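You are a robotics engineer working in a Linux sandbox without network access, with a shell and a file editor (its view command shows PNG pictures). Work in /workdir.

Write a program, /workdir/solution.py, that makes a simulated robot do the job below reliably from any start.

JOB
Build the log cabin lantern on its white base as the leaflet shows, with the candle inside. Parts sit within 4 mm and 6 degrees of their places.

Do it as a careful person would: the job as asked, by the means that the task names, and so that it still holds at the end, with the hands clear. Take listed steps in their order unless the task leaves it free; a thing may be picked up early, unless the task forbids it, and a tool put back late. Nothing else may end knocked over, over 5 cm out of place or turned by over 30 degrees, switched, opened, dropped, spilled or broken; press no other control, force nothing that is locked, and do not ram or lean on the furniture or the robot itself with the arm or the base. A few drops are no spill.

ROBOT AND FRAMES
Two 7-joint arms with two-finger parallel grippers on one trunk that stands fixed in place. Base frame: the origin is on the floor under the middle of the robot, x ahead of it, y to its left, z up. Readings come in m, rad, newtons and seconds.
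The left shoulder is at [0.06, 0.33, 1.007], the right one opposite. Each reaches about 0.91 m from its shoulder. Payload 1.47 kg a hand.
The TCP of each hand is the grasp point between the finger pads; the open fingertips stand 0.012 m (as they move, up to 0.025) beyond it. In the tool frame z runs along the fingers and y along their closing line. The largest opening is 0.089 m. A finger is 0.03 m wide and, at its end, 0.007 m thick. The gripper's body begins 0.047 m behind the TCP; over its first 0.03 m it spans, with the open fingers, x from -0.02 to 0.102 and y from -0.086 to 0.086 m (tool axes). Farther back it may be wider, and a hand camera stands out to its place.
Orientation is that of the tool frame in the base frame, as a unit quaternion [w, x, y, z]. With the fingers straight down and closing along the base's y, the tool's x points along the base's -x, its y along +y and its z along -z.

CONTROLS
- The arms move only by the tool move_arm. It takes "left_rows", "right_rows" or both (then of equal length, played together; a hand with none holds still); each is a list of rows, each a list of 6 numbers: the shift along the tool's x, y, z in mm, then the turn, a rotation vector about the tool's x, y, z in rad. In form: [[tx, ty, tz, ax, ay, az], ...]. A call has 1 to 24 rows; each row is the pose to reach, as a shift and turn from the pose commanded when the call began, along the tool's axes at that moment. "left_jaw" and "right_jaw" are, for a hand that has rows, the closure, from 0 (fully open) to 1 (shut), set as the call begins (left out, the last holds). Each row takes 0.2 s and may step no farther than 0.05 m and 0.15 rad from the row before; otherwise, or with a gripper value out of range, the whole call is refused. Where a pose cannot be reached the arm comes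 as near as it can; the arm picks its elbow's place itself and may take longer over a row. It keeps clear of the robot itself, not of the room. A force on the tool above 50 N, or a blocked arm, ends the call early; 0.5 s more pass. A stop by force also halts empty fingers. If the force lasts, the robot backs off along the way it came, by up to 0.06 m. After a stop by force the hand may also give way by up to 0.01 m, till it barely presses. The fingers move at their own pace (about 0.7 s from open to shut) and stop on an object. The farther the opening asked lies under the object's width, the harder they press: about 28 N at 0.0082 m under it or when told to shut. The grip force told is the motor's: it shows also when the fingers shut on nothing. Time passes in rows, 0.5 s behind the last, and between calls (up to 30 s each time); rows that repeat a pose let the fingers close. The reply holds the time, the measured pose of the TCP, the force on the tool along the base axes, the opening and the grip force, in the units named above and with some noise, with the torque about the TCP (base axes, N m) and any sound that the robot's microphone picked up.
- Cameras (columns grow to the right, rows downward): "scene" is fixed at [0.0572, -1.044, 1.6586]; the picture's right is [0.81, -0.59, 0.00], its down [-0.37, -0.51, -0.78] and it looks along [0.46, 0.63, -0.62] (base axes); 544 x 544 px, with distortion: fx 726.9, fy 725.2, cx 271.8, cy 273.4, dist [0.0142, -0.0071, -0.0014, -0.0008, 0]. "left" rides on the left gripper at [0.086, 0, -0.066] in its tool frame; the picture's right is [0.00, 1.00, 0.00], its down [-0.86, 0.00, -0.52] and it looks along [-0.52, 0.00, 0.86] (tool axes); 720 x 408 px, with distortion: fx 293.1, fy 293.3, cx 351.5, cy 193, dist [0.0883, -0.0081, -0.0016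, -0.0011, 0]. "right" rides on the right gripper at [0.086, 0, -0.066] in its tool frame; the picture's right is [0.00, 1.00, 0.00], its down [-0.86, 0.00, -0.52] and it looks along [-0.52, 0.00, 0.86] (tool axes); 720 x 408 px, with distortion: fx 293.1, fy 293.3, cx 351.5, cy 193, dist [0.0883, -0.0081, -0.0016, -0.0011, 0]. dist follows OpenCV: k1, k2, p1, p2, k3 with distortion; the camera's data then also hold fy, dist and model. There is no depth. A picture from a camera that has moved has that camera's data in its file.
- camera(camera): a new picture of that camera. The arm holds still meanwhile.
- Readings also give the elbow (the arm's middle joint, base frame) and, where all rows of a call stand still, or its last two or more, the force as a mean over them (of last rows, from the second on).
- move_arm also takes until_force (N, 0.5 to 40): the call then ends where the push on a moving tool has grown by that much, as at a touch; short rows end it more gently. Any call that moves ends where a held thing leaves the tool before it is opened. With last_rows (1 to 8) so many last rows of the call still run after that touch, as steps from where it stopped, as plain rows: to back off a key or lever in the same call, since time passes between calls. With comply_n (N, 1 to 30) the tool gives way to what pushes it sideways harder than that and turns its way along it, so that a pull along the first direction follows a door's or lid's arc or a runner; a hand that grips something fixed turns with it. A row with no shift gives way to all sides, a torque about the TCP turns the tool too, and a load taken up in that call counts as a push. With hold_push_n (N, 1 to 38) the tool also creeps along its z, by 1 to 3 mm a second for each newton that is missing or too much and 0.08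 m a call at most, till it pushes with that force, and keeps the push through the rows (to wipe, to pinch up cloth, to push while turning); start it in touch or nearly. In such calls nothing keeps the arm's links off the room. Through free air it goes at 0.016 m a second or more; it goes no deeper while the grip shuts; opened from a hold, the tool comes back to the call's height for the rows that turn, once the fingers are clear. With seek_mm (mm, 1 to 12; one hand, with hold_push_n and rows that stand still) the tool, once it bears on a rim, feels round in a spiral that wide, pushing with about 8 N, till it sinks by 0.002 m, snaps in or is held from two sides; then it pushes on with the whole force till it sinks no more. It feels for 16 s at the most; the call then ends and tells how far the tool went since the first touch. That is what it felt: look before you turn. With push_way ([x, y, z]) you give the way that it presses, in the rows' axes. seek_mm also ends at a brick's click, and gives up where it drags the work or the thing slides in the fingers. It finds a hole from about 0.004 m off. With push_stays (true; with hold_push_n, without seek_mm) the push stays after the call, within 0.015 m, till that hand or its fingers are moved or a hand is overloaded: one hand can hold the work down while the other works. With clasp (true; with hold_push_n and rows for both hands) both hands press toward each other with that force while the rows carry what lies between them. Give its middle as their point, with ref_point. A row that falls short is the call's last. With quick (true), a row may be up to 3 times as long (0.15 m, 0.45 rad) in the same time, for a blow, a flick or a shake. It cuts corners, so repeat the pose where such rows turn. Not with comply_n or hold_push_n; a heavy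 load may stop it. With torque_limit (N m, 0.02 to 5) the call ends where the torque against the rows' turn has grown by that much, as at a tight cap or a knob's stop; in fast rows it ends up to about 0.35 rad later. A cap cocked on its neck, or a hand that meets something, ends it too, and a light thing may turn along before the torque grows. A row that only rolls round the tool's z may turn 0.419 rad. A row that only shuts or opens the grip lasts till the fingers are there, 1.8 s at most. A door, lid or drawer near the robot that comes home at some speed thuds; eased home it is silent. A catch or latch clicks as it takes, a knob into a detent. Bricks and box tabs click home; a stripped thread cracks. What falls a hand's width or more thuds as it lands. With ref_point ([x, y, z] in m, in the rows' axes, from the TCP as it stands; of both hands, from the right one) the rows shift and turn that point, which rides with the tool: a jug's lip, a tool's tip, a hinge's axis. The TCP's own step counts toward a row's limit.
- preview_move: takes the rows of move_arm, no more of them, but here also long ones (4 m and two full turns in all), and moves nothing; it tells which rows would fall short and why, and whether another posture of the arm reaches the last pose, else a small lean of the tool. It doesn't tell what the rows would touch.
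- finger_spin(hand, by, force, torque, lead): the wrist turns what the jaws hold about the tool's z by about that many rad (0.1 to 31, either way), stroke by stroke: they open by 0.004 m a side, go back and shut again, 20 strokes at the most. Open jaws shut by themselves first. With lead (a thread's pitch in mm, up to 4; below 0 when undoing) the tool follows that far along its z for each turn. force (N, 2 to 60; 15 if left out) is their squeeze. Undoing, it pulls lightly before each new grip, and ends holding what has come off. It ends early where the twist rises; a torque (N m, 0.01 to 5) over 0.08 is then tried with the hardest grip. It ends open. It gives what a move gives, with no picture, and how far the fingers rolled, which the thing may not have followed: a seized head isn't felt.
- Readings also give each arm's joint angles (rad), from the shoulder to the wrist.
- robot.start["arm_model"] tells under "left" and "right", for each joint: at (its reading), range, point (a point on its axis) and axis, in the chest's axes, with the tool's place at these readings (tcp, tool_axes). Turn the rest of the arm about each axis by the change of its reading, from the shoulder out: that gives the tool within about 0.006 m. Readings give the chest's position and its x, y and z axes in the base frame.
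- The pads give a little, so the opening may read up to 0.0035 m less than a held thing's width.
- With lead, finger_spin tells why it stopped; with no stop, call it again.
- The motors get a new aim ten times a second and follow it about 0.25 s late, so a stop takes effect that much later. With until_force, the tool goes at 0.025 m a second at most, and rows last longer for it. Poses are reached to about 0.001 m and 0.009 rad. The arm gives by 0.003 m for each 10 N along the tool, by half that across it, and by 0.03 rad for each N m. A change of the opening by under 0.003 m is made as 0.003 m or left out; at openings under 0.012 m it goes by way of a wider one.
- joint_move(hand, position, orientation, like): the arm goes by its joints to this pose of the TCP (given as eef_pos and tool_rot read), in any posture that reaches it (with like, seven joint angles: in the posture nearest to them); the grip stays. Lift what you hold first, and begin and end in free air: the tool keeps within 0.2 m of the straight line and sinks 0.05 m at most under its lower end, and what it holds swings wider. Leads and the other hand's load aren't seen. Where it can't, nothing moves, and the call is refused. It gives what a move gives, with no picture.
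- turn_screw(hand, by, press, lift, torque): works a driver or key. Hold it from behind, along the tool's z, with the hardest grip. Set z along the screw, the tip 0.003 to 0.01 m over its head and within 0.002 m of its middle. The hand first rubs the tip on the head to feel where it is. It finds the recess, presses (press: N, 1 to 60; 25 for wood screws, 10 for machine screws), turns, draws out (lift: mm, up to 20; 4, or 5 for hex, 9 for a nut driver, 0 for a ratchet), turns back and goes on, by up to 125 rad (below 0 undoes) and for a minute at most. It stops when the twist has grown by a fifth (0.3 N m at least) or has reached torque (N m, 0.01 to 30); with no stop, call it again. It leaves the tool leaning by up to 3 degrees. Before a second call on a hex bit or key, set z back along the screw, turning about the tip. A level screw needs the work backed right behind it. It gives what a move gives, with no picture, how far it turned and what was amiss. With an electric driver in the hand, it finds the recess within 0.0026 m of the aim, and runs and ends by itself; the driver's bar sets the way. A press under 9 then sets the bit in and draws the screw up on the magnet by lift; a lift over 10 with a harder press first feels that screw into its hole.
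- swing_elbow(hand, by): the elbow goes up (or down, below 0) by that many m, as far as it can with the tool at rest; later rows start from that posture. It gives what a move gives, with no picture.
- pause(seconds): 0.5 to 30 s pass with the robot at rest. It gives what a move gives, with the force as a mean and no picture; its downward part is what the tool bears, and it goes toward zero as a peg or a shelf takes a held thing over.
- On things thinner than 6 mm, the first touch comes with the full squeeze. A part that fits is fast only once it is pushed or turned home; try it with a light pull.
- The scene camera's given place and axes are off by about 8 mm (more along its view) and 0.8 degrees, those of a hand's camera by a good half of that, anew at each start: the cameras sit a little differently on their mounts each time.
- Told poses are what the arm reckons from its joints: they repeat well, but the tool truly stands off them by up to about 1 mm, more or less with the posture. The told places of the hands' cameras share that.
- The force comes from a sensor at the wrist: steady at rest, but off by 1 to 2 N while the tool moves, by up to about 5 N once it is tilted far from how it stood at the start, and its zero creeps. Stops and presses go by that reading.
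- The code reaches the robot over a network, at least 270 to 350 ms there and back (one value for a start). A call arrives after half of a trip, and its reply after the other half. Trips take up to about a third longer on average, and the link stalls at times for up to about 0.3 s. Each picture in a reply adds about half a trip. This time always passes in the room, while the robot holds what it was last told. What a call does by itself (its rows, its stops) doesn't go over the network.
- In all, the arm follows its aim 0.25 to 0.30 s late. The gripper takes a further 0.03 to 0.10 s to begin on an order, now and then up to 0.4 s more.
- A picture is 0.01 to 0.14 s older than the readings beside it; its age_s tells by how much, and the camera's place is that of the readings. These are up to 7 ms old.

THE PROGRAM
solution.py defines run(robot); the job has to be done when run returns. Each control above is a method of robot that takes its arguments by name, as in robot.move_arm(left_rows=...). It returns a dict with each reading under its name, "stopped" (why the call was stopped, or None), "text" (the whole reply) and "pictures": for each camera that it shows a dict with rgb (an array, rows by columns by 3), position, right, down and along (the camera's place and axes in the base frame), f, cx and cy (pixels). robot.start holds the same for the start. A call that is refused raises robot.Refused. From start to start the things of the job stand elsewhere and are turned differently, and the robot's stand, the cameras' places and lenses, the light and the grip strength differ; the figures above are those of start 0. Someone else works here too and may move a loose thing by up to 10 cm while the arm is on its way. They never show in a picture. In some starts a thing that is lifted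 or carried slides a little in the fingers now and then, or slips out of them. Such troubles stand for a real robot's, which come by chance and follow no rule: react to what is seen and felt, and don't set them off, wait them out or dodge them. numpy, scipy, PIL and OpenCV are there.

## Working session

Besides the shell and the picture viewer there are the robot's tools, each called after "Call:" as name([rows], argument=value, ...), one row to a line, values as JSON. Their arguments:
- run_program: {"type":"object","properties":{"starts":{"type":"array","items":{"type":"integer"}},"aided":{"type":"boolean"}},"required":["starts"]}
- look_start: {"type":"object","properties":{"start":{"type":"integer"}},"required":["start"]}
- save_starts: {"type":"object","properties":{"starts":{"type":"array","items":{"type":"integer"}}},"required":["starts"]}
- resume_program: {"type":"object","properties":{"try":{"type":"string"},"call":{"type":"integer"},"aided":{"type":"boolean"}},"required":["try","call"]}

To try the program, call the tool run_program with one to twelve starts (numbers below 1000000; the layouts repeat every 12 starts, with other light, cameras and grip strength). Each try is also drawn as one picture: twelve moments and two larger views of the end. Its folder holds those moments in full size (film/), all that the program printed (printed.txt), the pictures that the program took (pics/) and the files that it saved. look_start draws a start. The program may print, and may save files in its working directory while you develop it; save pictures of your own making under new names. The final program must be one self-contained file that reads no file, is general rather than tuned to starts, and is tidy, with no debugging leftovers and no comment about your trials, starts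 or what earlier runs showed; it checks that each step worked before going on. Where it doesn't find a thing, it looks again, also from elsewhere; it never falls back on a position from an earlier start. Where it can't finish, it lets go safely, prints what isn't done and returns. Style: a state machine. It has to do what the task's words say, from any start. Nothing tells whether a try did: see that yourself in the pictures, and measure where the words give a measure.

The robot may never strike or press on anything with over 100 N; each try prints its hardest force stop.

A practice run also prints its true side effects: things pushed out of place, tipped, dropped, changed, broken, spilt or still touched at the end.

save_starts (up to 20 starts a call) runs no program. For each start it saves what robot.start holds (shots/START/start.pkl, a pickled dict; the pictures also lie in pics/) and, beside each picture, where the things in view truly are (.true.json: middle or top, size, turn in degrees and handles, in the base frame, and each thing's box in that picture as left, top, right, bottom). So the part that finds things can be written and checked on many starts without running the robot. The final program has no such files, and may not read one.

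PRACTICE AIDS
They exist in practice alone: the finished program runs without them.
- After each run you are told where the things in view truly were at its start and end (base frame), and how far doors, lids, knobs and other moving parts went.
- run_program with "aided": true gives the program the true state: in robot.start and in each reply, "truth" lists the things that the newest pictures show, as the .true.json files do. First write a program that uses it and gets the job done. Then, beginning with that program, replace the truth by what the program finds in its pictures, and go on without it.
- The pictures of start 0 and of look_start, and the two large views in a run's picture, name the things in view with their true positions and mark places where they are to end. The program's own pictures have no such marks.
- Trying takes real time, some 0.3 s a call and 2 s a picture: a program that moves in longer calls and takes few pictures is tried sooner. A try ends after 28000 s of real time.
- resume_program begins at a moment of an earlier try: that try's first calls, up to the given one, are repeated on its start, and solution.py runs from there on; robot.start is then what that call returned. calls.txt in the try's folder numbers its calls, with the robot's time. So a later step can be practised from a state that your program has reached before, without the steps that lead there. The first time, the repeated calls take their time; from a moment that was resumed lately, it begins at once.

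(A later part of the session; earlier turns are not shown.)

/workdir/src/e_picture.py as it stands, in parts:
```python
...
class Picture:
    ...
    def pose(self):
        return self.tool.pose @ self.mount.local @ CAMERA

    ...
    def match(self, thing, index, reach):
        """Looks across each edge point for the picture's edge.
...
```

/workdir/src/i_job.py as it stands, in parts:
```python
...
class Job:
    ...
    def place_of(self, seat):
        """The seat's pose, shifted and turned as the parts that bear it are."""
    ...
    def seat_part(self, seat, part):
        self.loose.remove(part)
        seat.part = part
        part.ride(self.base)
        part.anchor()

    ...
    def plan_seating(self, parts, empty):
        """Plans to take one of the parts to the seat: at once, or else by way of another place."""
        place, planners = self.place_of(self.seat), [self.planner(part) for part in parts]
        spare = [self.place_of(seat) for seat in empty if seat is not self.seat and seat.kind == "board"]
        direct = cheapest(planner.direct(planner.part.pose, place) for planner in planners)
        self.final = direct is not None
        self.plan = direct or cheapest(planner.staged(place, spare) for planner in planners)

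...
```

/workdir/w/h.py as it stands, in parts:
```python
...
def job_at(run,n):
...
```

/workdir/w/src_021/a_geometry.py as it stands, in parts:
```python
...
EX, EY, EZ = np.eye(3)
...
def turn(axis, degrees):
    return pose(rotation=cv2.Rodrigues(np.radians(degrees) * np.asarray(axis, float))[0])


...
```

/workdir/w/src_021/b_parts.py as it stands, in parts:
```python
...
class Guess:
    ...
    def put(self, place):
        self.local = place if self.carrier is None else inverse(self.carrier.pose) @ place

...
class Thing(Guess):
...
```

```bash
cd /workdir; grep -n "plan " runs/025_start16/log.txt | cut -c1-200; grep -l "BASE" runs/*/log.txt | while read f; do echo $f $(grep BASE $f | cut -c1-80 | head -3); done
```

```text
19:  48  20   plan candle [530.   77.7 740. ] final [718.1 -10.7 756.1] right z [  1.   1. -10.] [  2.   1. -10.] w 38 at [-3.1 -1.8 32.3] cost 0.1 cpu 0.1
57: 123  47   plan candle [530.3  77.7 740. ] final [806.7 -32.  755.8] right z [ 5. -0. -9.] [ 5.  1. -9.] w 38 at [-2.2 -0.  34.4] cost 0.4 cpu 0.0
92: 177  71   plan dark log [653.2 235.5 739.7] final [855.9 -34.1 755.9] right z [ 3.  5. -8.] [ 4.  5. -8.] w 22.8 at [ 39.8 -12.1  36.7] cost 8.8 cpu 0.2
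119: 208  87   plan dark log [822.4 265.1 739.9] final [755.8 -29.4 755.8] left z [ 2. -5. -9.] [ 1. -5. -9.] w 22.8 at [-22.8  -4.   33.7] cost 2.2 cpu 0.0
158: 262 113   plan short log [ 601.8 -229.2  739.6] final [809.5  37.8 766.8] left z [ 5.  0. -9.] [ 5. -1. -9.] w 22.8 at [-23.8   1.9  32.1] cost 0.6 cpu 0.4
185: 297 129   plan short log [ 596.1 -405.8  739.7] final [ 802.4 -101.9  766.7] right z [ 3. -0. -9.] [ 3. -0. -9.] w 22.8 at [-5.7 -0.  29.9] cost 0.4 cpu 0.1
221: 346 152   plan pale log [706.5 234.4 739.8] final [855.5 -34.  777.6] right z [ 4.  5. -8.] [ 4.  5. -8.] w 22.8 at [ 39.8 -12.1  36.7] cost 7.9 cpu 0.3
248: 378 168   plan pale log [597.4 237.3 739.8] final [755.9 -29.2 777.5] right z [ 1.  5. -9.] [ 1.  5. -9.] w 22.8 at [-3.8  1.9 32.1] cost 0.5 cpu 0.1
310: 467 208   plan short log [ 574.9 -280.7  739.8] final [809.4  38.9 788.4] right z [ 6.  0. -8.] [ 6. -0. -8.] w 22.8 at [-26.1  -0.   30.1] cost 1.0 cpu 0.2
338: 503 225   plan short log [ 600.4 -338.5  739.8] final [ 803.  -101.4  788.4] right z [ 3.  1. -9.] [ 3. -0. -9.] w 22.8 at [-5.7 -0.  29.9] cost 0.5 cpu 0.0
373: 551 247   plan pale log [546.4 214.2 739.9] final [856.  -34.2 799.2] right z [ 4.  5. -8.] [ 4.  5. -8.] w 22.8 at [-39.8  12.1  36.7] cost 8.1 cpu 0.1
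400: 584 263   plan pale log [751.7 235.1 739.7] final [756.4 -29.5 799.2] left z [ 2. -5. -9.] [ 1. -5. -9.] w 22.8 at [22.8  4.  33.7] cost 1.3 cpu 0.0
436: 634 286   plan gable [605.5 369.8 740.1] final [810.6  38.  810.1] left z [ 5. -0. -9.] [ 5. -0. -9.] w 22.2 at [-7.7 -0.  56.9] cost 0.8 cpu 0.1
465: 674 305   plan gable [ 843.8 -510.9  739.9] final [811.2  37.2 810.1] right z [ 7. -1. -7.] [ 7. -0. -7.] w 22.2 at [-6.9 -0.  56.1] cost 1.2 cpu 0.1
494: 719 323   plan gable [692.5 314.3 750.5] HAND [ 630.  -181.   842.8] left z [  0.   0. -10.] [10. -0. -0.] w 26.4 at [-88.  -17.5  13.2] cost 9.5 cpu 17.6
528: 804 351   plan gable [755.7  75.6 773.8] HAND [630.  219.  842.8] left z [-0. -4. -9.] [ 5. -7. -5.] w 26.4 at [-88.  -17.5  13.2] cost 7.9 cpu 6.7
567: 880 379   plan gable [620.7 139.8 740. ] final [ 804.5 -102.8  810. ] right z [ 4.  2. -9.] [ 5. -0. -9.] w 22.2 at [ 7.7  0.  56.9] cost 0.3 cpu 0.0
606: 931 403   plan board [ 748.7 -322.1  739.3] STAGE [ 700. -320.  740.] right z [  0.   2. -10.] [ -2.   1. -10.] w 14.0 at [-0.6 -0.  41.4] cost 0.5 cpu 0.2
runs/020_start27/log.txt 167 74 BASE [1.5 0.5 0.6 0. 0. 0.1]
runs/021_start26/log.txt 356 164 BASE [0. 0. 0. 0. 0. 0.]
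runs/022_start1/log.txt 1388 575 BASE [ 0.6 -0.8 -0.1 0. -0. -0.3] 1401 581 BASE [-4.3 1.9 -0.5 -0. -0.1 1.1]
runs/023_start3/log.txt 1407 638 BASE [0. 0. 0. 0. 0. 0.]
runs/024_start10/log.txt 1210 541 BASE [0. 0. 0. 0. 0. 0.] 1215 544 BASE [0. 0. 0. 0. 0. 0.]
runs/024_start7/log.txt 204 87 BASE [-0.7 0.1 0. -0. -0. -0.1]
runs/025_start12/log.txt 85 29 BASE [18.9 67. -0.5 -0. -0. -0.1]
runs/025_start14/log.txt 370 149 BASE [-2. -0. 0. -0. 0. 0.]
runs/025_start16/log.txt 87 29 BASE [19.5 87. -0.6 0. 0. -1.1]
```

```bash
cd /workdir; cat src/b_parts.py src/c_holds.py; cat w/h.py
```

```text
# --------------------------------------------------------------------------------------
# The kit. A part's frame lies at the middle of its underside, x along its length, z up
# --------------------------------------------------------------------------------------

COURSE = 10.8
LOG_RADIUS = 11.4
CABIN = pose((-25, 0, 16))


def log_solids(length, notches, colour, place, low=-COURSE, high=COURSE):
    cuts = [-length / 2, *(n + side * 12.15 for n in (-notches, notches) for side in (-1, 1)), length / 2]
    solids = []
    for i, ends in enumerate(zip(cuts, cuts[1:])):
        bottom, top = (max(low, -COURSE / 2), COURSE / 2) if i % 2 else (low, high)
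        angles = np.linspace(*np.arcsin(np.array([bottom, top]) / LOG_RADIUS), int((top - bottom) / 1.6) + 2)
        points = [(x, side * LOG_RADIUS * np.cos(a), LOG_RADIUS * np.sin(a))
                  for x in ends for side in (-1, 1) for a in angles]
        solids.append(Solid(apply(place, np.array(points)), colour))
    return solids


def peg(at, z):
    return Solid(turned([(4, z), (4, z + 12), (2.5, z + 14)], at, 16), PALE)


def base_shape():
    solids = [Solid(rounded_box((-145, 145), (-84.8, 84.8), (0, 16), 3), WHITE),
              Solid(apply(CABIN, turned([(23.1, 0), (23.1, 4.8)])), WHITE)]
    for side in (-1, 1):
        solids += log_solids(150, 50, DARK, CABIN @ pose((70 * side, 0, 0)) @ turn(EZ, 90), 0, 10.5)
        solids.append(peg((115, 48 * side), 16))
    return Shape(solids, [(apply(CABIN, circle(20.6, 4.8)), EZ)])


def gable_shape():
    profiles = [[(-37.75, 0), (37.75, 0), (-37.75, 5.4), (37.75, 5.4)],
                [(-9.6, 5.4), (9.6, 5.4), (-9.6, 54.6), (9.6, 54.6)]]
    for half in ([(62.25, 0), (86, 0), (62.25, 5.4), (86, 5.4)],
                 [(9.6, 5.4), (80, 5.4), (80, 20.5), (9.6, 66.3)],
                 [(80, 5.4), (86, 5.4), (86, 24.8), (83.3, 26.4), (80, 20.5)]):
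        profiles += [half, [(-x, z) for x, z in half]]
    window = np.array([(-13.1, 0, 17.3), (13.1, 0, 17.3), (13.1, 0, 43.5), (-13.1, 0, 43.5)])
    return Shape([Solid(prism(profile, 11.1), RED) for profile in profiles],
                 [(window + 11.1 * side * EY, side * EY) for side in (-1, 1)])


def ridge_shape():
    blocks = [box((-97.8, 97.8), (-9, 9), (3.2, 25.3))]
    blocks += [box(x, (-9, 9), (0, 3.2)) for x in ((-97.8, -82.5), (-57.5, 57.5), (82.5, 97.8))]
    return Shape([Solid(block, DARK) for block in blocks] + [peg((0, 0), 25.3)])


def board_shape():
    cleat = prism([(46, 0), (56.5, 0), (57.5, 7.1), (46, 7.1)], 22)
    return Shape([Solid(box((-99.9, 99.9), (-40.2, 40.2), (7.1, 12.7)), GREEN),
                  Solid(rounded_box((-69.8, 69.8), (-7, 7), (10.7, 23), 1.5), WHITE),
                  Solid(cleat, PALE), Solid(cleat * [-1, 1, 1], PALE)])


def tree_shape():
    tiers = ([(21, 16), (21, 25), (14, 32)], [(14, 32), (17, 36), (17, 45), (11, 53)],
             [(11, 53), (13, 56), (13, 63), (1.2, 82)])
    trunk = Solid(turned([(13, 0), (13, 16)]), DARK)
    return Shape([trunk] + [Solid(turned(tier), GREEN) for tier in tiers], rounded=True)


def leaflet_shape():
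    sheet = apply(turn(EY, 30), box((0, 3), (-210, 210), (0, 297)))
    return Shape([Solid(sheet, CREAM), Solid(box((5, 150), (-210, 210), (0, 3)), CREAM)])


@lru_cache(maxsize=None)
def shape_of(kind):
    axis = pose((0, 0, COURSE))
    return {
        "base": base_shape, "gable": gable_shape, "ridge": ridge_shape, "board": board_shape,
        "tree": tree_shape, "leaflet": leaflet_shape,
        "dark log": lambda: Shape(log_solids(189.8, 70, DARK, axis)),
        "pale log": lambda: Shape(log_solids(189.8, 70, PALE, axis)),
        "short log": lambda: Shape(log_solids(149.8, 50, PALE, axis)),
        "candle": lambda: Shape([Solid(turned([(19, 0), (19, 18)]), CREAM),
                                 Solid(turned([(2, 18), (4.5, 24), (1, 36)], sides=12), PALE)]),
        "chimney": lambda: Shape([Solid(turned([(12, 0), (12, 30)]), GREY),
                                  Solid(turned([(14.3, 30), (14.3, 36)]), GREY),
                                  Solid(turned([(7, 35), (7, 36.3)]), BLACK)]),
    }[kind]()


@lru_cache(maxsize=None)
def rests_of(kind):
    """The ways in which a part can lie on a level top, as poses over that top."""
    shape = shape_of(kind)
    hull, centre = Solid(shape.corners, MAT), shape.skin.mean(0)
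    heights = -(hull.normals @ centre + hull.offsets)
    steady = hull.distance(centre + heights[:, None] * hull.normals) < 0.05
    return np.array([pose(height * EZ, Rotation.align_vectors([-EZ], [normal])[0].as_matrix()) @ pose(-centre)
                     for normal, height in zip(hull.normals[steady], heights[steady])])


class Guess:
    """A pose that pictures can improve, kept relative to whatever carries it.

    With `nominal`, each fit draws it toward that value instead of toward its last one.
    """

    def __init__(self, local=np.eye(4), carrier=None, nominal=None):
        self.local, self.carrier, self.nominal = local, carrier, nominal

    @property
    def pose(self):
        return self.local if self.carrier is None else self.carrier.pose @ self.local

    @property
    def lineage(self):
        return [self] + (self.carrier.lineage if self.carrier else [])

    def put(self, place):
        self.local = place if self.carrier is None else inverse(self.carrier.pose) @ place

    def ride(self, carrier):
        place, self.carrier, self.nominal = self.pose, carrier, None
        self.put(place)

    def anchor(self):
        self.nominal = self.local


class Thing(Guess):
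    def __init__(self, kind, place, shape=None):
        super().__init__(place)
        self.kind, self.shape = kind, shape or shape_of(kind)

    @property
    def middle(self):
        return apply(self.pose, self.shape.middle)


# --------------------------------------------------------------------------------------
# The leaflet's steps, and the ways to hold each part
# --------------------------------------------------------------------------------------


@dataclass(eq=False)
class Seat:
    """A part's place on the base. `on` are the seats that bear it, `part` is what sits there."""

    kind: str
    local: np.ndarray
    on: list
    part: Thing = None


def leaflet_steps():
    def walls(kind, course, on):
        across = turn(EZ, 90) @ pose(70 * EY) if course % 2 else pose(50 * EY)
        return [Seat(kind, CABIN @ turn(EZ, yaw) @ pose(course * COURSE * EZ) @ across, on) for yaw in (0, 180)]

    steps, below = [[Seat("candle", CABIN, [])]], []
    for number, name in enumerate(["dark log", "short log", "pale log", "short log", "pale log", "gable"]):
        below = walls(name, number, below)
        steps.append(below)
    ridge = [Seat("ridge", CABIN @ pose(105.4 * EZ), below)]
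    slope = pose((0, -80, 74.5)) @ turn(EX, 33.05) @ pose((0, 41.6, -7.1))
    boards = [Seat("board", CABIN @ turn(EZ, yaw) @ slope, below) for yaw in (0, 180)]
    trees = [Seat("tree", CABIN @ pose((140, y, 0)), []) for y in (-48, 48)]
    return steps + [ridge, boards, trees + [Seat("chimney", CABIN @ pose(130.7 * EZ), ridge)]]


ROUND = ("candle", "tree", "chimney")
WAISTS = {"candle": (12, 38, 5.5), "tree": (40.5, 34, 9), "chimney": (33, 28.6, 10)}  # height, width, depth


@lru_cache(maxsize=None)
def symmetries_of(kind):
    """The turns that leave a part looking the same."""
    turns = [turn(EZ, yaw) for yaw in range(0, 360, 15 if kind in ROUND else 180)]
    if kind.endswith("log"):
        turns += [t @ pose(2 * COURSE * EZ) @ turn(EX, 180) for t in turns]
    return np.array(turns)


def nearest_twin(kind, place, to):
    """Of the poses that look like this one, the one that is turned least from another."""
    twins = place @ symmetries_of(kind)
    twin = twins[np.sum(twins[:, :3, :3] * to[:3, :3], axis=(1, 2)).argmax()]
    return twin @ turn(EZ, heading(inverse(twin) @ to)) if kind in ROUND else twin


@lru_cache(maxsize=None)
def pad_point(lean, depth, width):
    """Where a contact lies on the pad (tool frame) when the leaning pad reaches that deep past it."""
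    tip = fingertip(width)
    points = box(np.linspace(-15, 15, 61), [0], np.linspace(tip - 28, tip, 57))
    way = turn(EY, -lean)[:3, 2]
    short = (points @ way).max() - depth - points @ way
    point = points[np.abs(short) < np.abs(short).min() + 0.5].mean(0)
    return point + way * ((points @ way).max() - depth - point @ way)


def pinch(centre, closing, inward, width, depth, leans, cost=0.0, exact=True):
    """Holds round one pair of contacts: (tool in the part's frame, width, cost, fit for a seat)."""
    frame = pose(centre, np.c_[np.cross(closing, inward), closing, inward])
    return [(frame @ turn(EZ, flip) @ turn(EY, lean) @ pose(-pad_point(lean, depth, width)),
             width, cost + 0.5 * (lean / 45) ** 2, exact) for flip in (0, 180) for lean in leans]


def log_holds(kind, rolled):
    """Holds of a log that lies rolled by so many degrees."""
    holds, leans, half = [], range(-60, 61, 10), 75 if kind == "short log" else 95
    for roll in range(-30, 31, 5):
        _, closing, up = turn(EX, roll - rolled)[:3, :3].T
        slant = np.radians(abs(roll))
        depth = (COURSE - 1.5 - (LOG_RADIUS + 10) * np.sin(slant)) / np.cos(slant)
        width = 2 * (COURSE if abs(closing[2]) > 0.96 else LOG_RADIUS)
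        for x in range(55 - half, half - 54, 20):
            holds += pinch((x, 0, COURSE), closing, -up, width, round(depth, 1), leans,
                           (roll / 11) ** 2 + 0.3 * (x / 30) ** 2)
    if rolled % 180 == 0:
        up = turn(EX, rolled)[:3, 2]
        for x in (6.4 - half, half - 6.4):
            holds += pinch((x, 0, COURSE) + 8.5 * up, EX, -up, 12.7, 2.2, leans, 3.0, False)
    return holds


def round_holds(height, width, depth, leans, cost=0.0, exact=True, tilt=0):
    """Holds across an upright round body, from a side that is tilted so many degrees from its top."""
    frames = [turn(EZ, yaw) @ turn(EY, tilt) for yaw in range(0, 360 if tilt % 180 else 180, 15)]
    return [hold for frame in frames
            for hold in pinch(height * EZ, frame[:3, 1], -frame[:3, 2], width, depth, leans, cost, exact)]


def upright_holds(kind):
    leans, all_round = range(-60, 61, 10), range(-180, 180, 15)
    if kind == "gable":
        return [hold for x in (-45, -30, 0, 30, 45)
                for hold in pinch((x, 0, 42 - abs(x) / 3), EY, -EZ, 22.2, 14, all_round, (x / 35) ** 2)]
    if kind == "ridge":
        return [hold for x in (-35, -18, 0, 18, 35)
                for hold in pinch((x, 0, 15), EY, -EZ, 18, 10, leans, 0.3 * (x / 30) ** 2)
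                ] + round_holds(32, 8, 5.2, leans, 1.0, False)
    if kind == "board":
        return [hold for x in (-30, 0, 30)
                for hold in pinch((x, 0, 18), EY, -EZ, 14, 3.8, leans, 0.5 * (x / 30) ** 2)
                ] + [hold for side in (-1, 1) for y in (-15, 0, 15)
                     for hold in pinch((92 * side, y, 9.9), EZ, -side * EX, 5.6, 7, leans, 2 + abs(y) / 30)]
    return round_holds(*WAISTS[kind], range(-120, 121, 10))


def width_between_pads(kind, tool, opening):
    x, y, z = (apply(inverse(tool), shape_of(kind).cloud) - fingertip(opening) * EZ).T
    return 2 * np.abs(y[(np.abs(x) < 16.5) & (z < 1) & (z > -40)]).max(initial=0)


def fallen_holds(kind):
    """Further holds, for a part that lies on its side or on its head."""
    leans, holds = range(-60, 61, 15), []
    if kind in ROUND:
        for height, width in [WAISTS[kind][:2]] + [(20.5, 42), (47, 34)] * (kind == "tree"):
            holds += round_holds(height, width, 7, leans, 0.5, tilt=90)
            holds += round_holds(height, width, 2, leans, 3, tilt=90)
        holds += round_holds(7, {"candle": 38, "tree": 26, "chimney": 24}[kind], 6, leans, 1.0, tilt=180)
        return [hold for hold in holds if abs(width_between_pads(kind, *hold[:2]) - hold[1]) < 1.5]
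    for side in (-1, 1):
        if kind == "gable":
            for y, depth in ((0, 9), (3, 6), (6, 4)):
                holds += pinch((0, -y * side, 33.1), EZ, side * EY, 66.3, depth, leans, 1 + y / 3, False)
            for end in (-1, 1):
                holds += pinch((88 * end, 0, 13.2), EZ, side * EY, 26.4, 7, range(-15, 16, 15), 6, False)
        elif kind == "ridge":
            for x, (y, depth) in itertools.product((-35, 35), ((0, 7), (3.5, 4))):
                holds += pinch((x, -y * side, 12.6), EZ, side * EY, 25.3, depth, leans, 1 + y / 3, False)
            holds += pinch((35 * side, 0, 12), EY, EZ, 18, 8, leans, 1.0, False)
        else:
            holds += pinch((51.5 * side, 0, 3), EY, EZ, 44, 3, leans, 1.5, False)
            holds += pinch((15 * side, 0, 9.9), EY, EZ, 80.4, 6, leans, 1.5, False)
            holds += pinch((0, 32 * side, 9.9), EZ, -side * EY, 5.6, 7, leans, 2.5, False)
    return holds


@lru_cache(maxsize=None)
def holds_of(kind, tipped=0):
    if kind.endswith("log"):
        holds = log_holds(kind, tipped)
    else:
        holds = upright_holds(kind) + (fallen_holds(kind) if tipped else [])
    return Holds(*map(np.array, zip(*holds)))


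@dataclass
class Holds:
    tools: np.ndarray
    widths: np.ndarray
    costs: np.ndarray
    exact: np.ndarray

    def only(self, chosen):
        return Holds(self.tools[chosen], self.widths[chosen], self.costs[chosen], self.exact[chosen])


def holds_at(kind, place):
    if kind.endswith("log"):
        return holds_of(kind, 5 * round(np.degrees(np.arctan2(place[2, 1], place[2, 2])) / 5))
    return holds_of(kind, int(place[2, 2] < 0.8))
exec(open('/workdir/w/show.py').read().split("if __name__")[0])
def case(run,ns):
    d=glob.glob('/workdir/runs/'+run+'*')[0]; S={}
    for s in snaps(d): S.setdefault(s['n'],s)
    pics=[]
    for n in ns:
        p,T=restore(d,S[n]); pics.append(p)
    for p in pics: p.read_colours(T)
    return pics,T
def st(s): return 'e%.2f c%.2f s%.2f'%(s.edges,s.colour,s.seen)
class R_:
    Refused=KeyError
def job_at(run,n):
    d=glob.glob('/workdir/runs/'+run+'*')[0]; k=int(d.split('start')[-1])%12
    r=R_(); r.start=pickle.load(open('/workdir/shots/%d/start.pkl'%k,'rb')); j=Job(r); s=pickle.load(open(d+'/state_%03d.pkl'%n,'rb'))
    j.base=Thing('base',s['base']); j.leaflet=Thing('leaflet',s['leaflet']); j.mat=s['mat']; j.loose=[Thing(*a) for a in s['loose']]; j.lost=[Thing(*a) for a in s['lost']]
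    for seat,l in zip(j.seats,s['seats']):
        if l is not None: seat.part=Thing(seat.kind,s['base']@l); seat.part.ride(j.base); seat.part.anchor()
    for a,m,q,t,o in zip(j.arms,s['mounts'],s['joints'],s['tools'],s['openings']): a.mount.local=m; a.joints=q; a._stand(t); a.opening=o
    j.inspected=j.seated
    return j
```

```bash
cd /workdir; ls runs | awk -F_ '{a[$1]=a[$1]" "substr($2,6)} END{for(k in a) print k":"a[k]}' | sort; python3 - <<'E'
import glob,re
for f in sorted(glob.glob('/workdir/runs/*/log.txt')):
    L=open(f).read().split('\n'); st=None; 
    for i,l in enumerate(L):
        m=re.match(r'\s*\d+\s+\d+ ([A-Z_]+)$',l)
        if m: st=m.group(1)
        if st=='APPROACH' and ('lose' in l or 'LOST' in l): print(f[14:26],l[:130])
E
```

```text
002: 0
003: 7
004: 7
005: 7
006: 7
007: 7
008: 7
009: 7
010: 12 13 14 15 16 17 18 19 20 21 22 23
011: 0
012: 0
013: 1 2 3 4
014: 1
015: 1
016: 3
017: 5 6 7 8
018: 10 11 9
019: 1 10 11 9
020: 24 25 27 29 30 33 34 35
021: 24 26 28 29 30 31 32 34
022: 0 1 2 3 4 5
023: 3
024: 10 11 6 7 8 9
025: 12 13 14 15 16 17
012_start0/l  181  86   see short log e0.80 c0.33 s1.00 moved [ 0.2 -0.3  0.  -0.   0.  -0.1] slack [ 0.2 -0.2  0.5] LOST short log LOST short 
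013_start1/l  100  39   see dark log e0.89 c0.61 s0.85 moved [ 0.2  0.1  0.   0.   0.  -0. ] slack [-0.4  0.6  0. ] LOST pale log
019_start11/  258 108   lose tree [ 548.1 -497.1  739.8]
019_start11/  258 108   see tree e0.00 c-0.87 s1.00 moved [0. 0. 0. 0. 0. 0.] slack [-0.2 -0.6  0.7] LOST tree
019_start9/l  303 126   lose tree [ 523.7 -512.5  739.8]
019_start9/l  303 126   see short log e0.87 c0.85 s1.00 moved [ 0.1  0.1 -0.  -0.  -0.1  0.1] slack [ 0.4 -0.2  0.1] LOST tree
020_start25/  822 365   lose tree [ 519.2 -474.5  740. ]
020_start25/  822 365   see board e0.87 c0.71 s0.90 moved [ 0.5  0.5  0.8  1.5 -0.1 -0. ] slack [ 0.3 -0.1  0.1] LOST tree
020_start30/  317 143   lose pale log [654.1 255.4 739.1]
020_start34/  997 454   lose tree [ 548.2 -520.6  739.9]
020_start34/  997 454   see board e0.92 c0.73 s1.00 moved [ 0.1 -0.5  1.1 -1.   0.6 -0.1] slack [0.8 0.7 0.4] LOST tree
020_start35/  742 345   lose tree [ 548.  -497.7  739.7]
020_start35/  742 345   see board e0.88 c0.71 s0.88 moved [-0.5 -0.2  0.7 -1.2  0.2 -0. ] slack [ 0.2 -0.3  0.2] LOST tree
021_start24/  216  91   lose short log [ 582.4 -291.3  739.9]
021_start24/  216  91   see short log e0.79 c0.87 s1.00 moved [ 0.4  0.   0.1 -0.   0.  -0.1] slack [0.3 0.1 0.7] LOST short log
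022_start5/l   71  25   lose candle [526.2  79.3 739.9]
024_start11/  230  96   lose short log [ 598.5 -237.2  739.8]
024_start6/l  337 139   lose pale log [583.2 245.7 739.8]
024_start6/l  337 139   see pale log e0.00 c-0.87 s0.97 moved [ 0.8  0.1  0.  -0.  -0.   1. ] slack [-0.8  0.7  0.5] LOST pale log
024_start8/l  542 235   lose pale log [516.6 185.7 739.2]
024_start9/l  125  47   lose dark log [630.4 236.3 739.2]
```

```bash
cd /workdir; cat src/d_chain.py; cat w/t45.py | head -50; ls runs/025_start16/*.pkl | tr '\n' ' '
```

```text
# --------------------------------------------------------------------------------------
# The robot's body: the hand's solids and the postures of an arm
# --------------------------------------------------------------------------------------

WIDEST = 88.8
CAMERA = pose((86, 0, -66)) @ turn(EY, -31.08) @ turn(EZ, 90)


def fingertip(opening):
    """How far the fingertips stand beyond the TCP; the fingers swing on links."""
    return np.sqrt(64.7 ** 2 - (opening / 2 - 5.5) ** 2) - 39.7


@lru_cache(maxsize=None)
def hand_solids(opening):
    """The hand in the tool frame; the fingers' six solids come first."""
    tip, y = fingertip(opening), opening / 2
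    link = [(y + 2, tip - 38), (y + 17, tip - 43), (y + 36, tip - 57),
            (y + 52 - opening / 10, tip - 62 - opening / 5), (50, -90), (min(y + 2, 20), -52)]
    finger = [box((-15, 15), (y, y + 7), (tip - 40, tip)),
              box((-9, 9), (y + 7, y + 12.5), (tip - 42, tip - 9)),
              np.array([(x, y, z) for x in (-14, 14) for y, z in link])]
    body = np.vstack([box((-x, x), (-y, y), [z]) for x, y, z in
                      ((22, 42, -47), (28, 53, -60), (35, 53, -120), (39, 44, -160))])
    camera = apply(CAMERA, box((-15, 15), (-15, 15), (-31, 0)))
    bracket = np.vstack([box((28, 40), (-8, 8), (-135, -112)), box((80, 90), (-8, 8), (-95, -84))])
    return [Solid(points, BLACK) for points in
            [part * [1, side, 1] for part in finger for side in (-1, 1)]
            + [body, camera, bracket, box((-57, -28), (-18, 18), (-127, -78)),
               turned([(53, -160), (48, -297)], sides=10)]]


@lru_cache(maxsize=None)
def hand_shape(opening):
    return Shape(hand_solids(opening))


def about_axis(axis, angles):
    return Rotation.from_rotvec(np.outer(angles, axis)).as_matrix()


class Chain:
    """An arm whose joints, at zero readings, alternate between the chest's z and y axes."""

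    def __init__(self, model, chest, side):
        self.range, self.side = np.array(model["range"]), side
        self.points, self.axes, carry = [], [], chest
        for point, axis, reading in zip(1000 * np.array(model["point"]), model["axis"], model["at"]):
            self.points.append(apply(carry, point))
            self.axes.append(carry[:3, :3] @ unit(np.array(axis)))
            carry = carry @ pose(point) @ turn(axis, -np.degrees(reading)) @ pose(-point)
        self.tool = carry @ pose(1000 * np.array(model["tcp"]), np.array(model["tool_axes"]).T)
        self.signs = np.sign(np.sum(self.axes, axis=1))
        self.shoulder = self.points[1]
        self.upper, self.fore = self.points[3] - self.shoulder, self.points[5] - self.points[3]
        self.wrist = apply(inverse(self.tool), self.points[5])
        self.length = np.linalg.norm(self.upper) + np.linalg.norm(self.fore)

    def place(self, joints):
        """The tool's pose, the elbow and the wrist at these joint angles."""
        carry, points = np.eye(4), []
        for point, axis, angle in zip(self.points, self.axes, joints):
            points.append(apply(carry, point))
            carry = carry @ pose(point) @ turn(axis, np.degrees(angle)) @ pose(-point)
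        return carry @ self.tool, points[3], points[5]

    def spare(self, tools):
        """About how much farther the arm could stretch than these tool poses need."""
        way = tools[..., :3, 3] + self.wrist[2] * tools[..., :3, 2] - self.shoulder
        along = np.sum(way * tools[..., :3, 2], -1)
        across = np.sqrt(np.maximum(np.sum(way * way, -1) - along ** 2, 0))
        return self.length - np.hypot(along, across - np.hypot(*self.wrist[:2]))

    def postures(self, tool):
        """Joint angles that reach the pose, with each one's elbow swing and spare length."""
        last = np.tile(np.radians(np.arange(-168, 168.1, 1.5)), 2)
        branch = np.repeat([-1, 1], len(last) // 2)
        hand = tool[:3, :3] @ self.tool[:3, :3].T @ about_axis(EZ, -last)
        way = tool[:3, 3] + hand @ (self.points[5] - self.tool[:3, 3]) - self.shoulder
        span, line = np.linalg.norm(way, axis=1), unit(way)
        a, b = np.linalg.norm(self.upper), np.linalg.norm(self.fore)
        bend = np.arccos(np.clip((span ** 2 - a * a - b * b) / (2 * a * b), -1, 1))
        elbow = bend + np.arctan2(*self.upper[::2]) - np.arctan2(*self.fore[::2])
        slant = np.arctan2(*self.upper[::2]) + np.arctan2(b * np.sin(bend), a + b * np.cos(bend))
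        hinge = hand[:, :, 1]
        share = np.sum(hinge * line, 1)
        across = hinge - share[:, None] * line
        cosine = -share / np.tan(elbow - slant) / np.maximum(np.linalg.norm(across, axis=1), 1e-9)
        sine = branch * np.sqrt(np.maximum(1 - cosine ** 2, 0))
        inward = cosine[:, None] * unit(across) + sine[:, None] * np.cross(line, unit(across))
        upper = np.stack([inward, np.cross(line, inward), line], 2) @ about_axis(EY, -slant)
        wrist = (upper @ about_axis(EY, elbow)).transpose(0, 2, 1) @ hand
        joints = self.signs * np.c_[
            np.arctan2(upper[:, 1, 2], upper[:, 0, 2]), np.arccos(np.clip(upper[:, 2, 2], -1, 1)),
            np.arctan2(upper[:, 2, 1], -upper[:, 2, 0]), elbow, np.arctan2(-wrist[:, 0, 1], wrist[:, 1, 1]),
            np.arctan2(-wrist[:, 2, 0], wrist[:, 2, 2]), last]
        outward = self.side * unit(np.cross(EZ, line))
        swing = np.degrees(np.arctan2(-np.sum(inward * outward, 1), -inward[:, 2] / np.hypot(*line.T[:2])))
        real = (np.abs(cosine) <= 1) & (span < self.length - 3)
        real &= np.all((joints > self.range[:, 0] + 0.1) & (joints < self.range[:, 1] - 0.1), axis=1)
        return joints[real], swing[real], (self.length - span)[real]

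    def posture(self, tool, near=None, weight=0.0):
        """The easiest posture for the pose and its strain; (None, inf) where there is none.

        With `near`, the way from those joint angles counts too, by that weight.
        """
        joints, swing, spare = self.postures(tool)
        if not len(joints):
            return None, np.inf
        margin = np.minimum(joints - self.range[:, 0], self.range[:, 1] - joints)
        strain = ((swing - 30) / 50) ** 2 + stretch(spare) + (np.maximum(0.6 - margin, 0) ** 2).sum(1) * 8
        strain += 15 * np.maximum(0.5 - joints[:, 5], 0) ** 2 + 4 * np.maximum(0.4 - joints[:, 1], 0) ** 2
        strain += np.maximum(np.abs(joints[:, 4]) - 1.8, 0) ** 2
        best = np.argmin(strain if near is None else strain + weight * np.sum((joints - near) ** 2, 1))
        return joints[best], strain[best]


def stretch(spare):
    """The strain of an arm that has so little length to spare."""
    return (np.maximum(30 - spare, 0) / 14) ** 2
exec(open('/workdir/w/h.py').read())
rng=np.random.default_rng(int(sys.argv[1])); kinds=sys.argv[3:]
def stages(run):
    out={}
    for l in open('/workdir/runs/'+run+'/log.txt'):
        m=re.match(r'\s*\d+\s+(\d+)\s+plan (.*?) \[',l)
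        if m: out.setdefault(m[2].replace(' ','_'),[]).append(int(m[1]))
    return out
for it in range(int(sys.argv[2])):
  for k in kinds:
    run=rng.choice(['021_start24','021_start28','021_start29','021_start32']); n=rng.choice(stages(run)[k]); kind=k.replace('_',' ')
    j=job_at(run,n); part=rng.choice([t for t in j.loose if t.kind==kind]); room=Room(j.besides(part)); rests=rests_of(kind)
    if kind=='gable': rests=rests[np.abs(rests[:,2,1])>.9]
    while 1:
        p=P(rng.uniform(520,880),rng.uniform(-330,260),rng.uniform(0,360))@rng.choice(rests); part.put(p)
        if room.gap(p,part.shape.solids,5,False)>1 and Room([j.base]).gap(p,part.shape.solids,60,False)<50 and j.on_mat(apply(p,part.shape.corners)).all() and not within(apply(p,part.shape.cloud),footprint(j.base,(-145,145),(-85,85))).any(): break
    txt='%s %s %d mid %s up %s x %s gap %.0f:'%(kind,run,n,np.round(part.middle[:2]-j.base.pose[:2,3]),p[2,:3].round(1),p[:2,0].round(1),Room([j.base]).gap(p,part.shape.solids,60,False)); t0=time.time(); ok='OK'
    try:
        for step in range(9):
            j.inspected=j.seated
            if j.choose().__name__!='approach': continue
            pl=j.plan; txt+=' %s/%s/%.0f'%(pl.part.kind.split()[0],'F' if j.final else 'H' if pl.drop.aloft else 'S',pl.width)
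            if pl.drop.aloft:
                pl=pl.planner.taken_over(j.other(pl.arm),pl.goal,Thing('hand',pl.drop.tool,hand_shape(round(pl.width))))
            pl.part.put(pl.goal)
            if j.final: j.seat_part(j.seat,pl.part)
            if pl.part is part and (j.final or lies_flat(part)): break
        else: ok='LONG'
    except Stuck as e: ok='STUCK'; pickle.dump((run,n,kind,p),open('/workdir/w/stuck_%s_%s_%d.pkl'%(k,sys.argv[1],it),'wb'))
    print(ok,txt,'%.0fs'%(time.time()-t0),flush=True)
runs/025_start16/snaps.pkl runs/025_start16/state_020.pkl runs/025_start16/state_035.pkl runs/025_start16/state_047.pkl runs/025_start16/state_063.pkl runs/025_start16/state_071.pkl runs/025_start16/state_087.pkl runs/025_start16/state_105.pkl runs/025_start16/state_113.pkl runs/025_start16/state_129.pkl runs/025_start16/state_144.pkl runs/025_start16/state_152.pkl runs/025_start16/state_168.pkl runs/025_start16/state_201.pkl runs/025_start16/state_208.pkl runs/025_start16/state_225.pkl runs/025_start16/state_239.pkl runs/025_start16/state_247.pkl runs/025_start16/state_263.pkl runs/025_start16/state_279.pkl runs/025_start16/state_286.pkl runs/025_start16/state_305.pkl runs/025_start16/state_323.pkl runs/025_start16/state_351.pkl runs/025_start16/state_379.pkl runs/025_start16/state_395.pkl runs/025_start16/state_403.pkl 
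```

```bash
cd /workdir; cat src/a_geometry.py; cat w/show.py | head -30
```

```text
import itertools
from collections import Counter
from dataclasses import dataclass
from functools import cached_property, lru_cache

import cv2
import numpy as np
from scipy import ndimage
from scipy.spatial import ConvexHull
from scipy.spatial.transform import Rotation

# --------------------------------------------------------------------------------------
# Poses (4 x 4 matrices; all lengths in this program are in mm)
# --------------------------------------------------------------------------------------

EX, EY, EZ = np.eye(3)


def unit(v):
    return v / np.maximum(np.linalg.norm(v, axis=-1, keepdims=True), 1e-12)


def pose(position=(0, 0, 0), rotation=None):
    result = np.eye(4)
    result[:3, 3] = position
    if rotation is not None:
        result[:3, :3] = rotation
    return result


def turn(axis, degrees):
    return pose(rotation=cv2.Rodrigues(np.radians(degrees) * np.asarray(axis, float))[0])


def inverse(t):
    return pose(-t[:3, :3].T @ t[:3, 3], t[:3, :3].T)


def apply(t, points):
    return points @ t[:3, :3].T + t[:3, 3]


def to_twist(t):
    """A pose as its shift (mm) and its rotation vector (rad)."""
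    return np.r_[t[:3, 3], Rotation.from_matrix(t[:3, :3]).as_rotvec()]


def from_twist(twist):
    return pose(twist[:3], cv2.Rodrigues(np.array(twist[3:], float))[0])


def from_twists(twists):
    result = np.tile(np.eye(4), (len(twists), 1, 1))
    result[:, :3, :3], result[:, :3, 3] = Rotation.from_rotvec(twists[:, 3:]).as_matrix(), twists[:, :3]
    return result


def spread(shift, degrees):
    """Sizes of a twist's six parts, from mm and degrees (one number or three of each)."""
    return np.r_[np.broadcast_to(shift, 3), np.radians(np.broadcast_to(degrees, 3))]


def between(a, b, share):
    return a @ from_twist(share * to_twist(inverse(a) @ b))


def apart(a, b):
    """Distance (mm) and angle (degrees) between two poses."""
    cosine = (np.sum(a[:3, :3] * b[:3, :3]) - 1) / 2
    return np.linalg.norm(a[:3, 3] - b[:3, 3]), np.degrees(np.arccos(np.clip(cosine, -1, 1)))


def shifted(t, by):
    return pose(by) @ t


def heading(t):
    return np.degrees(np.arctan2(t[1, 0], t[0, 0]))


# --------------------------------------------------------------------------------------
# Shapes: unions of convex solids, with the edges that a camera can see on them
# --------------------------------------------------------------------------------------

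MAT, WHITE, PALE, DARK, RED, GREEN, CREAM, GREY, BLACK = range(9)


class Solid:
    """The convex hull of some points, in one colour."""

    def __init__(self, points, colour):
        points = np.asarray(points, float)
        hull = ConvexHull(points)
        _, first, face = np.unique(np.round(hull.equations, 4) + 0.0, axis=0,
                                   return_index=True, return_inverse=True)
        face = face.ravel()
        self.colour = colour
        self.corners = points[hull.vertices]
        self.normals, self.offsets = hull.equations[first, :3], hull.equations[first, 3]
        self.middle = (self.corners.min(0) + self.corners.max(0)) / 2
        self.radius = np.linalg.norm(self.corners - self.middle, axis=1).max()
        self._points, self._hull, self._face = points, hull, face

    def edges(self):
        """Each edge's two ends and the normals of the two faces that meet there."""
        hull, face = self._hull, self._face
        return [(*self._points[np.delete(hull.simplices[i], k)], *self.normals[face[[i, j]]])
                for i, beside in enumerate(hull.neighbors) for k, j in enumerate(beside)
                if j > i and face[i] != face[j]]

    def scatter(self, area, chance):
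        """Points all over the surface, one for each such area, beside their normals."""
        a, b, c = self._points[self._hull.simplices].transpose(1, 0, 2)
        sizes = np.linalg.norm(np.cross(b - a, c - a), axis=1) / 2
        i = np.searchsorted(np.cumsum(sizes), np.arange(area / 2, sizes.sum(), area))
        u, v = np.sort(chance.random((2, len(i), 1)), axis=0)
        return np.c_[u * a[i] + (v - u) * b[i] + (1 - v) * c[i], self.normals[self._face[i]]]

    def distance(self, points):
        """Signed distance of points from the solid (a little short beside its edges)."""
        return (points @ self.normals.T + self.offsets).max(-1)

    def entry(self, eye, rays, skin=0.0):
        """Where each ray from the eye enters the solid, in ray lengths (inf where it misses)."""
        rate = rays @ self.normals.T
        rate[np.abs(rate) < 1e-9] = 1e-9
        cut = -(self.normals @ eye + self.offsets - skin) / rate
        near = np.where(rate < 0, cut, -np.inf).max(1)
        far = np.where(rate > 0, cut, np.inf).min(1)
        return np.where((near < far) & (far > 0), near, np.inf)


class Shape:
    """Solids, and marks (closed lines on a face, each with that face's normal).
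    Of a rounded shape only the contour shows.

    Its edge points and skin points are shuffled, so the first few of them are a fair sample.
    """

    SPACING = 2.0
    SHARP = np.cos(np.radians(35))

    def __init__(self, solids, marks=(), rounded=False):
        self.solids = solids
        self.corners = np.vstack([s.corners for s in solids])
        self.middle = (self.corners.min(0) + self.corners.max(0)) / 2
        self.radius = np.linalg.norm(self.corners - self.middle, axis=1).max()
        rows = [self._true_edges(solid) for solid in solids]
        for line, normal in marks:
            samples = self._sample([(a, b, normal, normal) for a, b in zip(line, np.roll(line, 1, 0))])
            rows.append(np.c_[samples, np.ones(len(samples)), np.full(len(samples), BLACK)])
        chance = np.random.default_rng(0)
        rows = chance.permutation(np.vstack(rows))
        self.points, self.tangents, self.left, self.right = np.split(rows[:, :12], 4, axis=1)
        self.sharp, self.edge_colours = (rows[:, 12] > 0) & (not rounded), rows[:, 13].astype(int)
        rows = []
        for solid in solids:
            skin = solid.scatter(max(3, self.radius / 10), chance)
            bare = self.distance(skin[:, :3] + 0.3 * skin[:, 3:]) > 0.1
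            rows.append(np.c_[skin, np.full(len(skin), solid.colour)][bare])
        rows = chance.permutation(np.vstack(rows))
        self.skin, self.facing, self.colours = rows[:, :3], rows[:, 3:6], rows[:, 6].astype(int)
        self.colour = np.bincount(self.colours).argmax()
        self.cloud = np.vstack([self.corners, self.points[self.sharp][::2], self.skin[::2]])

    def _sample(self, edges):
        rows = []
        for a, b, left, right in edges:
            count = max(1, round(np.linalg.norm(b - a) / self.SPACING))
            points = a + np.outer((np.arange(count) + 0.5) / count, b - a)
            rows.append(np.c_[points, np.tile(np.r_[unit(b - a), left, right], (count, 1))])
        return np.vstack(rows)

    def _true_edges(self, solid):
        """The solid's edges, less those that a neighbour buries or continues flush."""
        rows = self._sample(solid.edges())
        points, left, right = rows[:, :3], rows[:, 6:9], rows[:, 9:12]
        sharp = np.sum(left * right, 1) < self.SHARP
        others = [s for s in self.solids if s is not solid]
        kin = [s for s in others if s.colour == solid.colour]

        def filled(way, among):
            probes = points + 0.25 * unit(way)
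            return np.any([s.distance(probes) < 0 for s in among] + [np.zeros(len(points), bool)], axis=0)

        outside = filled(left + right, others)
        flush = (filled(left - 0.4 * right, kin) | filled(right - 0.4 * left, kin)) & ~outside
        buried = filled(left - right, others) & filled(right - left, others) & outside
        keep = np.where(sharp, ~flush & ~buried, ~outside)
        return np.c_[rows, sharp, np.full(len(rows), solid.colour)][keep]

    def distance(self, points):
        return np.min([s.distance(points) for s in self.solids], axis=0)


def box(x, y, z):
    return np.array(list(itertools.product(x, y, z)), float)


def rounded_box(x, y, z, radius):
    angles = np.radians([0, 30, 60, 90])
    ball = radius * np.array([(np.cos(a) * np.cos(b), np.sin(a) * np.cos(b), np.sin(b))
                              for a in angles for b in angles[:3]] + [(0, 0, 1)])
    signs = box(*[(-1, 1)] * 3)
    return np.vstack([corner + sign * (ball - radius) for corner, sign in zip(box(x, y, z), signs)])


def circle(radius, z, at=(0, 0), sides=32):
    a = np.arange(sides) * 2 * np.pi / sides
    return np.c_[at[0] + radius * np.cos(a), at[1] + radius * np.sin(a), np.full(sides, z)]


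def turned(profile, at=(0, 0), sides=32):
    """Points of a round body from its (radius, z) profile."""
    return np.vstack([circle(radius, z, at, sides) for radius, z in profile])


def prism(profile, half):
    """Points of a slab with this (x, z) profile."""
    return np.array([(x, y, z) for x, z in profile for y in (-half, half)], float)
exec(open('/workdir/w/dev.py').read())
def snaps(d): return pickle.load(open(d+'/snaps.pkl','rb'))
def pic_files(d):
    return [f for f in sorted(glob.glob(d+'/pics/*.png'),key=lambda f:int(os.path.basename(f).split('_')[0])) if not os.path.basename(f).startswith('000')]
def restore(d,s,cache={}):
    if d not in cache: cache[d]=[(f,told_tool(json.load(open(f[:-4]+'.json')))) for f in pic_files(d)]
    f=[f for f,t in cache[d] if np.abs(t-s['told']).max()<1e-6 and s['hand'] in f][0]
    p=load(f,{s['hand']:Guess(s['mount'])},s['opening']); p.tool.local=s['tool']
    return p,[Thing(a,b) for a,b in s['things']]
if __name__=='__main__':
    d=glob.glob('/workdir/runs/'+sys.argv[1]+'*')[0]; S={s['n']:s for s in snaps(d)}; ims=[]
    ns=[int(a) for a in sys.argv[2:] if a[0]!='-']
    for n in ns:
        n=min(S,key=lambda k:abs(k-n)); p,T=restore(d,S[n]); im=draw(p,[] if '-r' in sys.argv else T,2 if '-2' in sys.argv else 1); cv2.putText(im,str(n),(5,22),0,.7,(0,255,255),2); ims.append(im)
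    sheet(ims)
```

```bash
cd /workdir; cat > w/t50.py <<'E'
exec(open('/workdir/w/h.py').read())
for bx in map(float,sys.argv[1:]):
  for by,yaw in ((-60,0),(-20,8)):
    j=job_at('025_start16',47); j.leaflet=None
    j.base.put(pose((bx,by,740))@turn(EZ,-90+yaw)); out=[]
    j.loose=[]
    for step in j.steps:
        for seat in sorted(step,key=lambda s:-j.place_of(s)[0,3]):
            part=Thing(seat.kind,pose((580,-280,740))@turn(EZ,0)); j.loose=[part]; j.seat=seat; j.plan=None
            j.plan_seating([part],[seat])
            out.append('%s:%s'%(seat.kind[:2],'XXX' if j.plan is None else '%s%.0f'%('' if j.final else 'S',j.plan.cost)))
            part.put(j.place_of(seat)); j.seat_part(seat,part)
    print(bx,by,yaw,' '.join(out),flush=True)
E
export OMP_NUM_THREADS=1; (timeout 550 python3 w/t50.py 740 760 780 > w/o1.txt 2>&1 &) ; timeout 550 python3 w/t50.py 800 820 840 > w/o2.txt 2>&1; sleep 3; cat w/o1.txt w/o2.txt
```

```text
740.0 -60 0 ca:0 da:3 da:1 sh:0 sh:0 pa:3 pa:1 sh:0 sh:0 pa:3 pa:1 ga:0 ga:0 ri:2 bo:XXX bo:0 tr:1 ch:0 tr:0
740.0 -20 8 ca:0 da:3 da:1 sh:0 sh:0 pa:3 pa:1 sh:0 sh:0 pa:3 pa:1 ga:0 ga:0 ri:2 bo:XXX bo:1 tr:1 ch:0 tr:0
760.0 -60 0 ca:0 da:5 da:1 sh:0 sh:0 pa:4 pa:1 sh:0 sh:0 pa:4 pa:1 ga:1 ga:0 ri:4 bo:XXX bo:0 tr:0 ch:0 tr:0
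760.0 -20 8 ca:0 da:5 da:1 sh:0 sh:0 pa:4 pa:1 sh:0 sh:0 pa:4 pa:1 ga:0 ga:1 ri:2 bo:XXX bo:1 tr:1 ch:0 tr:0
780.0 -60 0 ca:0 da:6 da:1 sh:1 sh:0 pa:6 pa:1 sh:1 sh:0 pa:6 pa:1 ga:1 ga:0 ri:XXX bo:XXX bo:0 tr:1 ch:0 tr:0
780.0 -20 8 ca:1 da:9 da:1 sh:0 sh:1 pa:8 pa:1 sh:0 sh:1 pa:8 pa:1 ga:0 ga:1 ri:2 bo:XXX bo:1 tr:1 ch:0 tr:0
800.0 -60 0 ca:1 da:9 da:1 sh:1 sh:0 pa:9 pa:1 sh:1 sh:0 pa:9 pa:1 ga:1 ga:0 ri:XXX bo:XXX bo:0 tr:1 ch:1 tr:0
800.0 -20 8 ca:0 da:13 da:2 sh:0 sh:1 pa:12 pa:2 sh:0 sh:1 pa:12 pa:2 ga:0 ga:1 ri:5 bo:XXX bo:1 tr:1 ch:1 tr:0
820.0 -60 0 ca:1 da:12 da:2 sh:1 sh:0 pa:12 pa:2 sh:1 sh:0 pa:12 pa:2 ga:1 ga:0 ri:XXX bo:XXX bo:0 tr:1 ch:1 tr:0
820.0 -20 8 ca:1 da:S13 da:2 sh:1 sh:1 pa:S12 pa:2 sh:1 sh:1 pa:S12 pa:2 ga:1 ga:1 ri:XXX bo:XXX bo:1 tr:2 ch:1 tr:0
840.0 -60 0 ca:1 da:XXX da:3 sh:1 sh:1 pa:XXX pa:3 sh:1 sh:1 pa:XXX pa:3 ga:1 ga:1 ri:XXX bo:XXX bo:1 tr:1 ch:1 tr:0
840.0 -20 8 ca:1 da:XXX da:3 sh:1 sh:1 pa:XXX pa:3 sh:1 sh:1 pa:S16 pa:3 ga:1 ga:1 ri:XXX bo:XXX bo:1 tr:4 ch:1 tr:1
```

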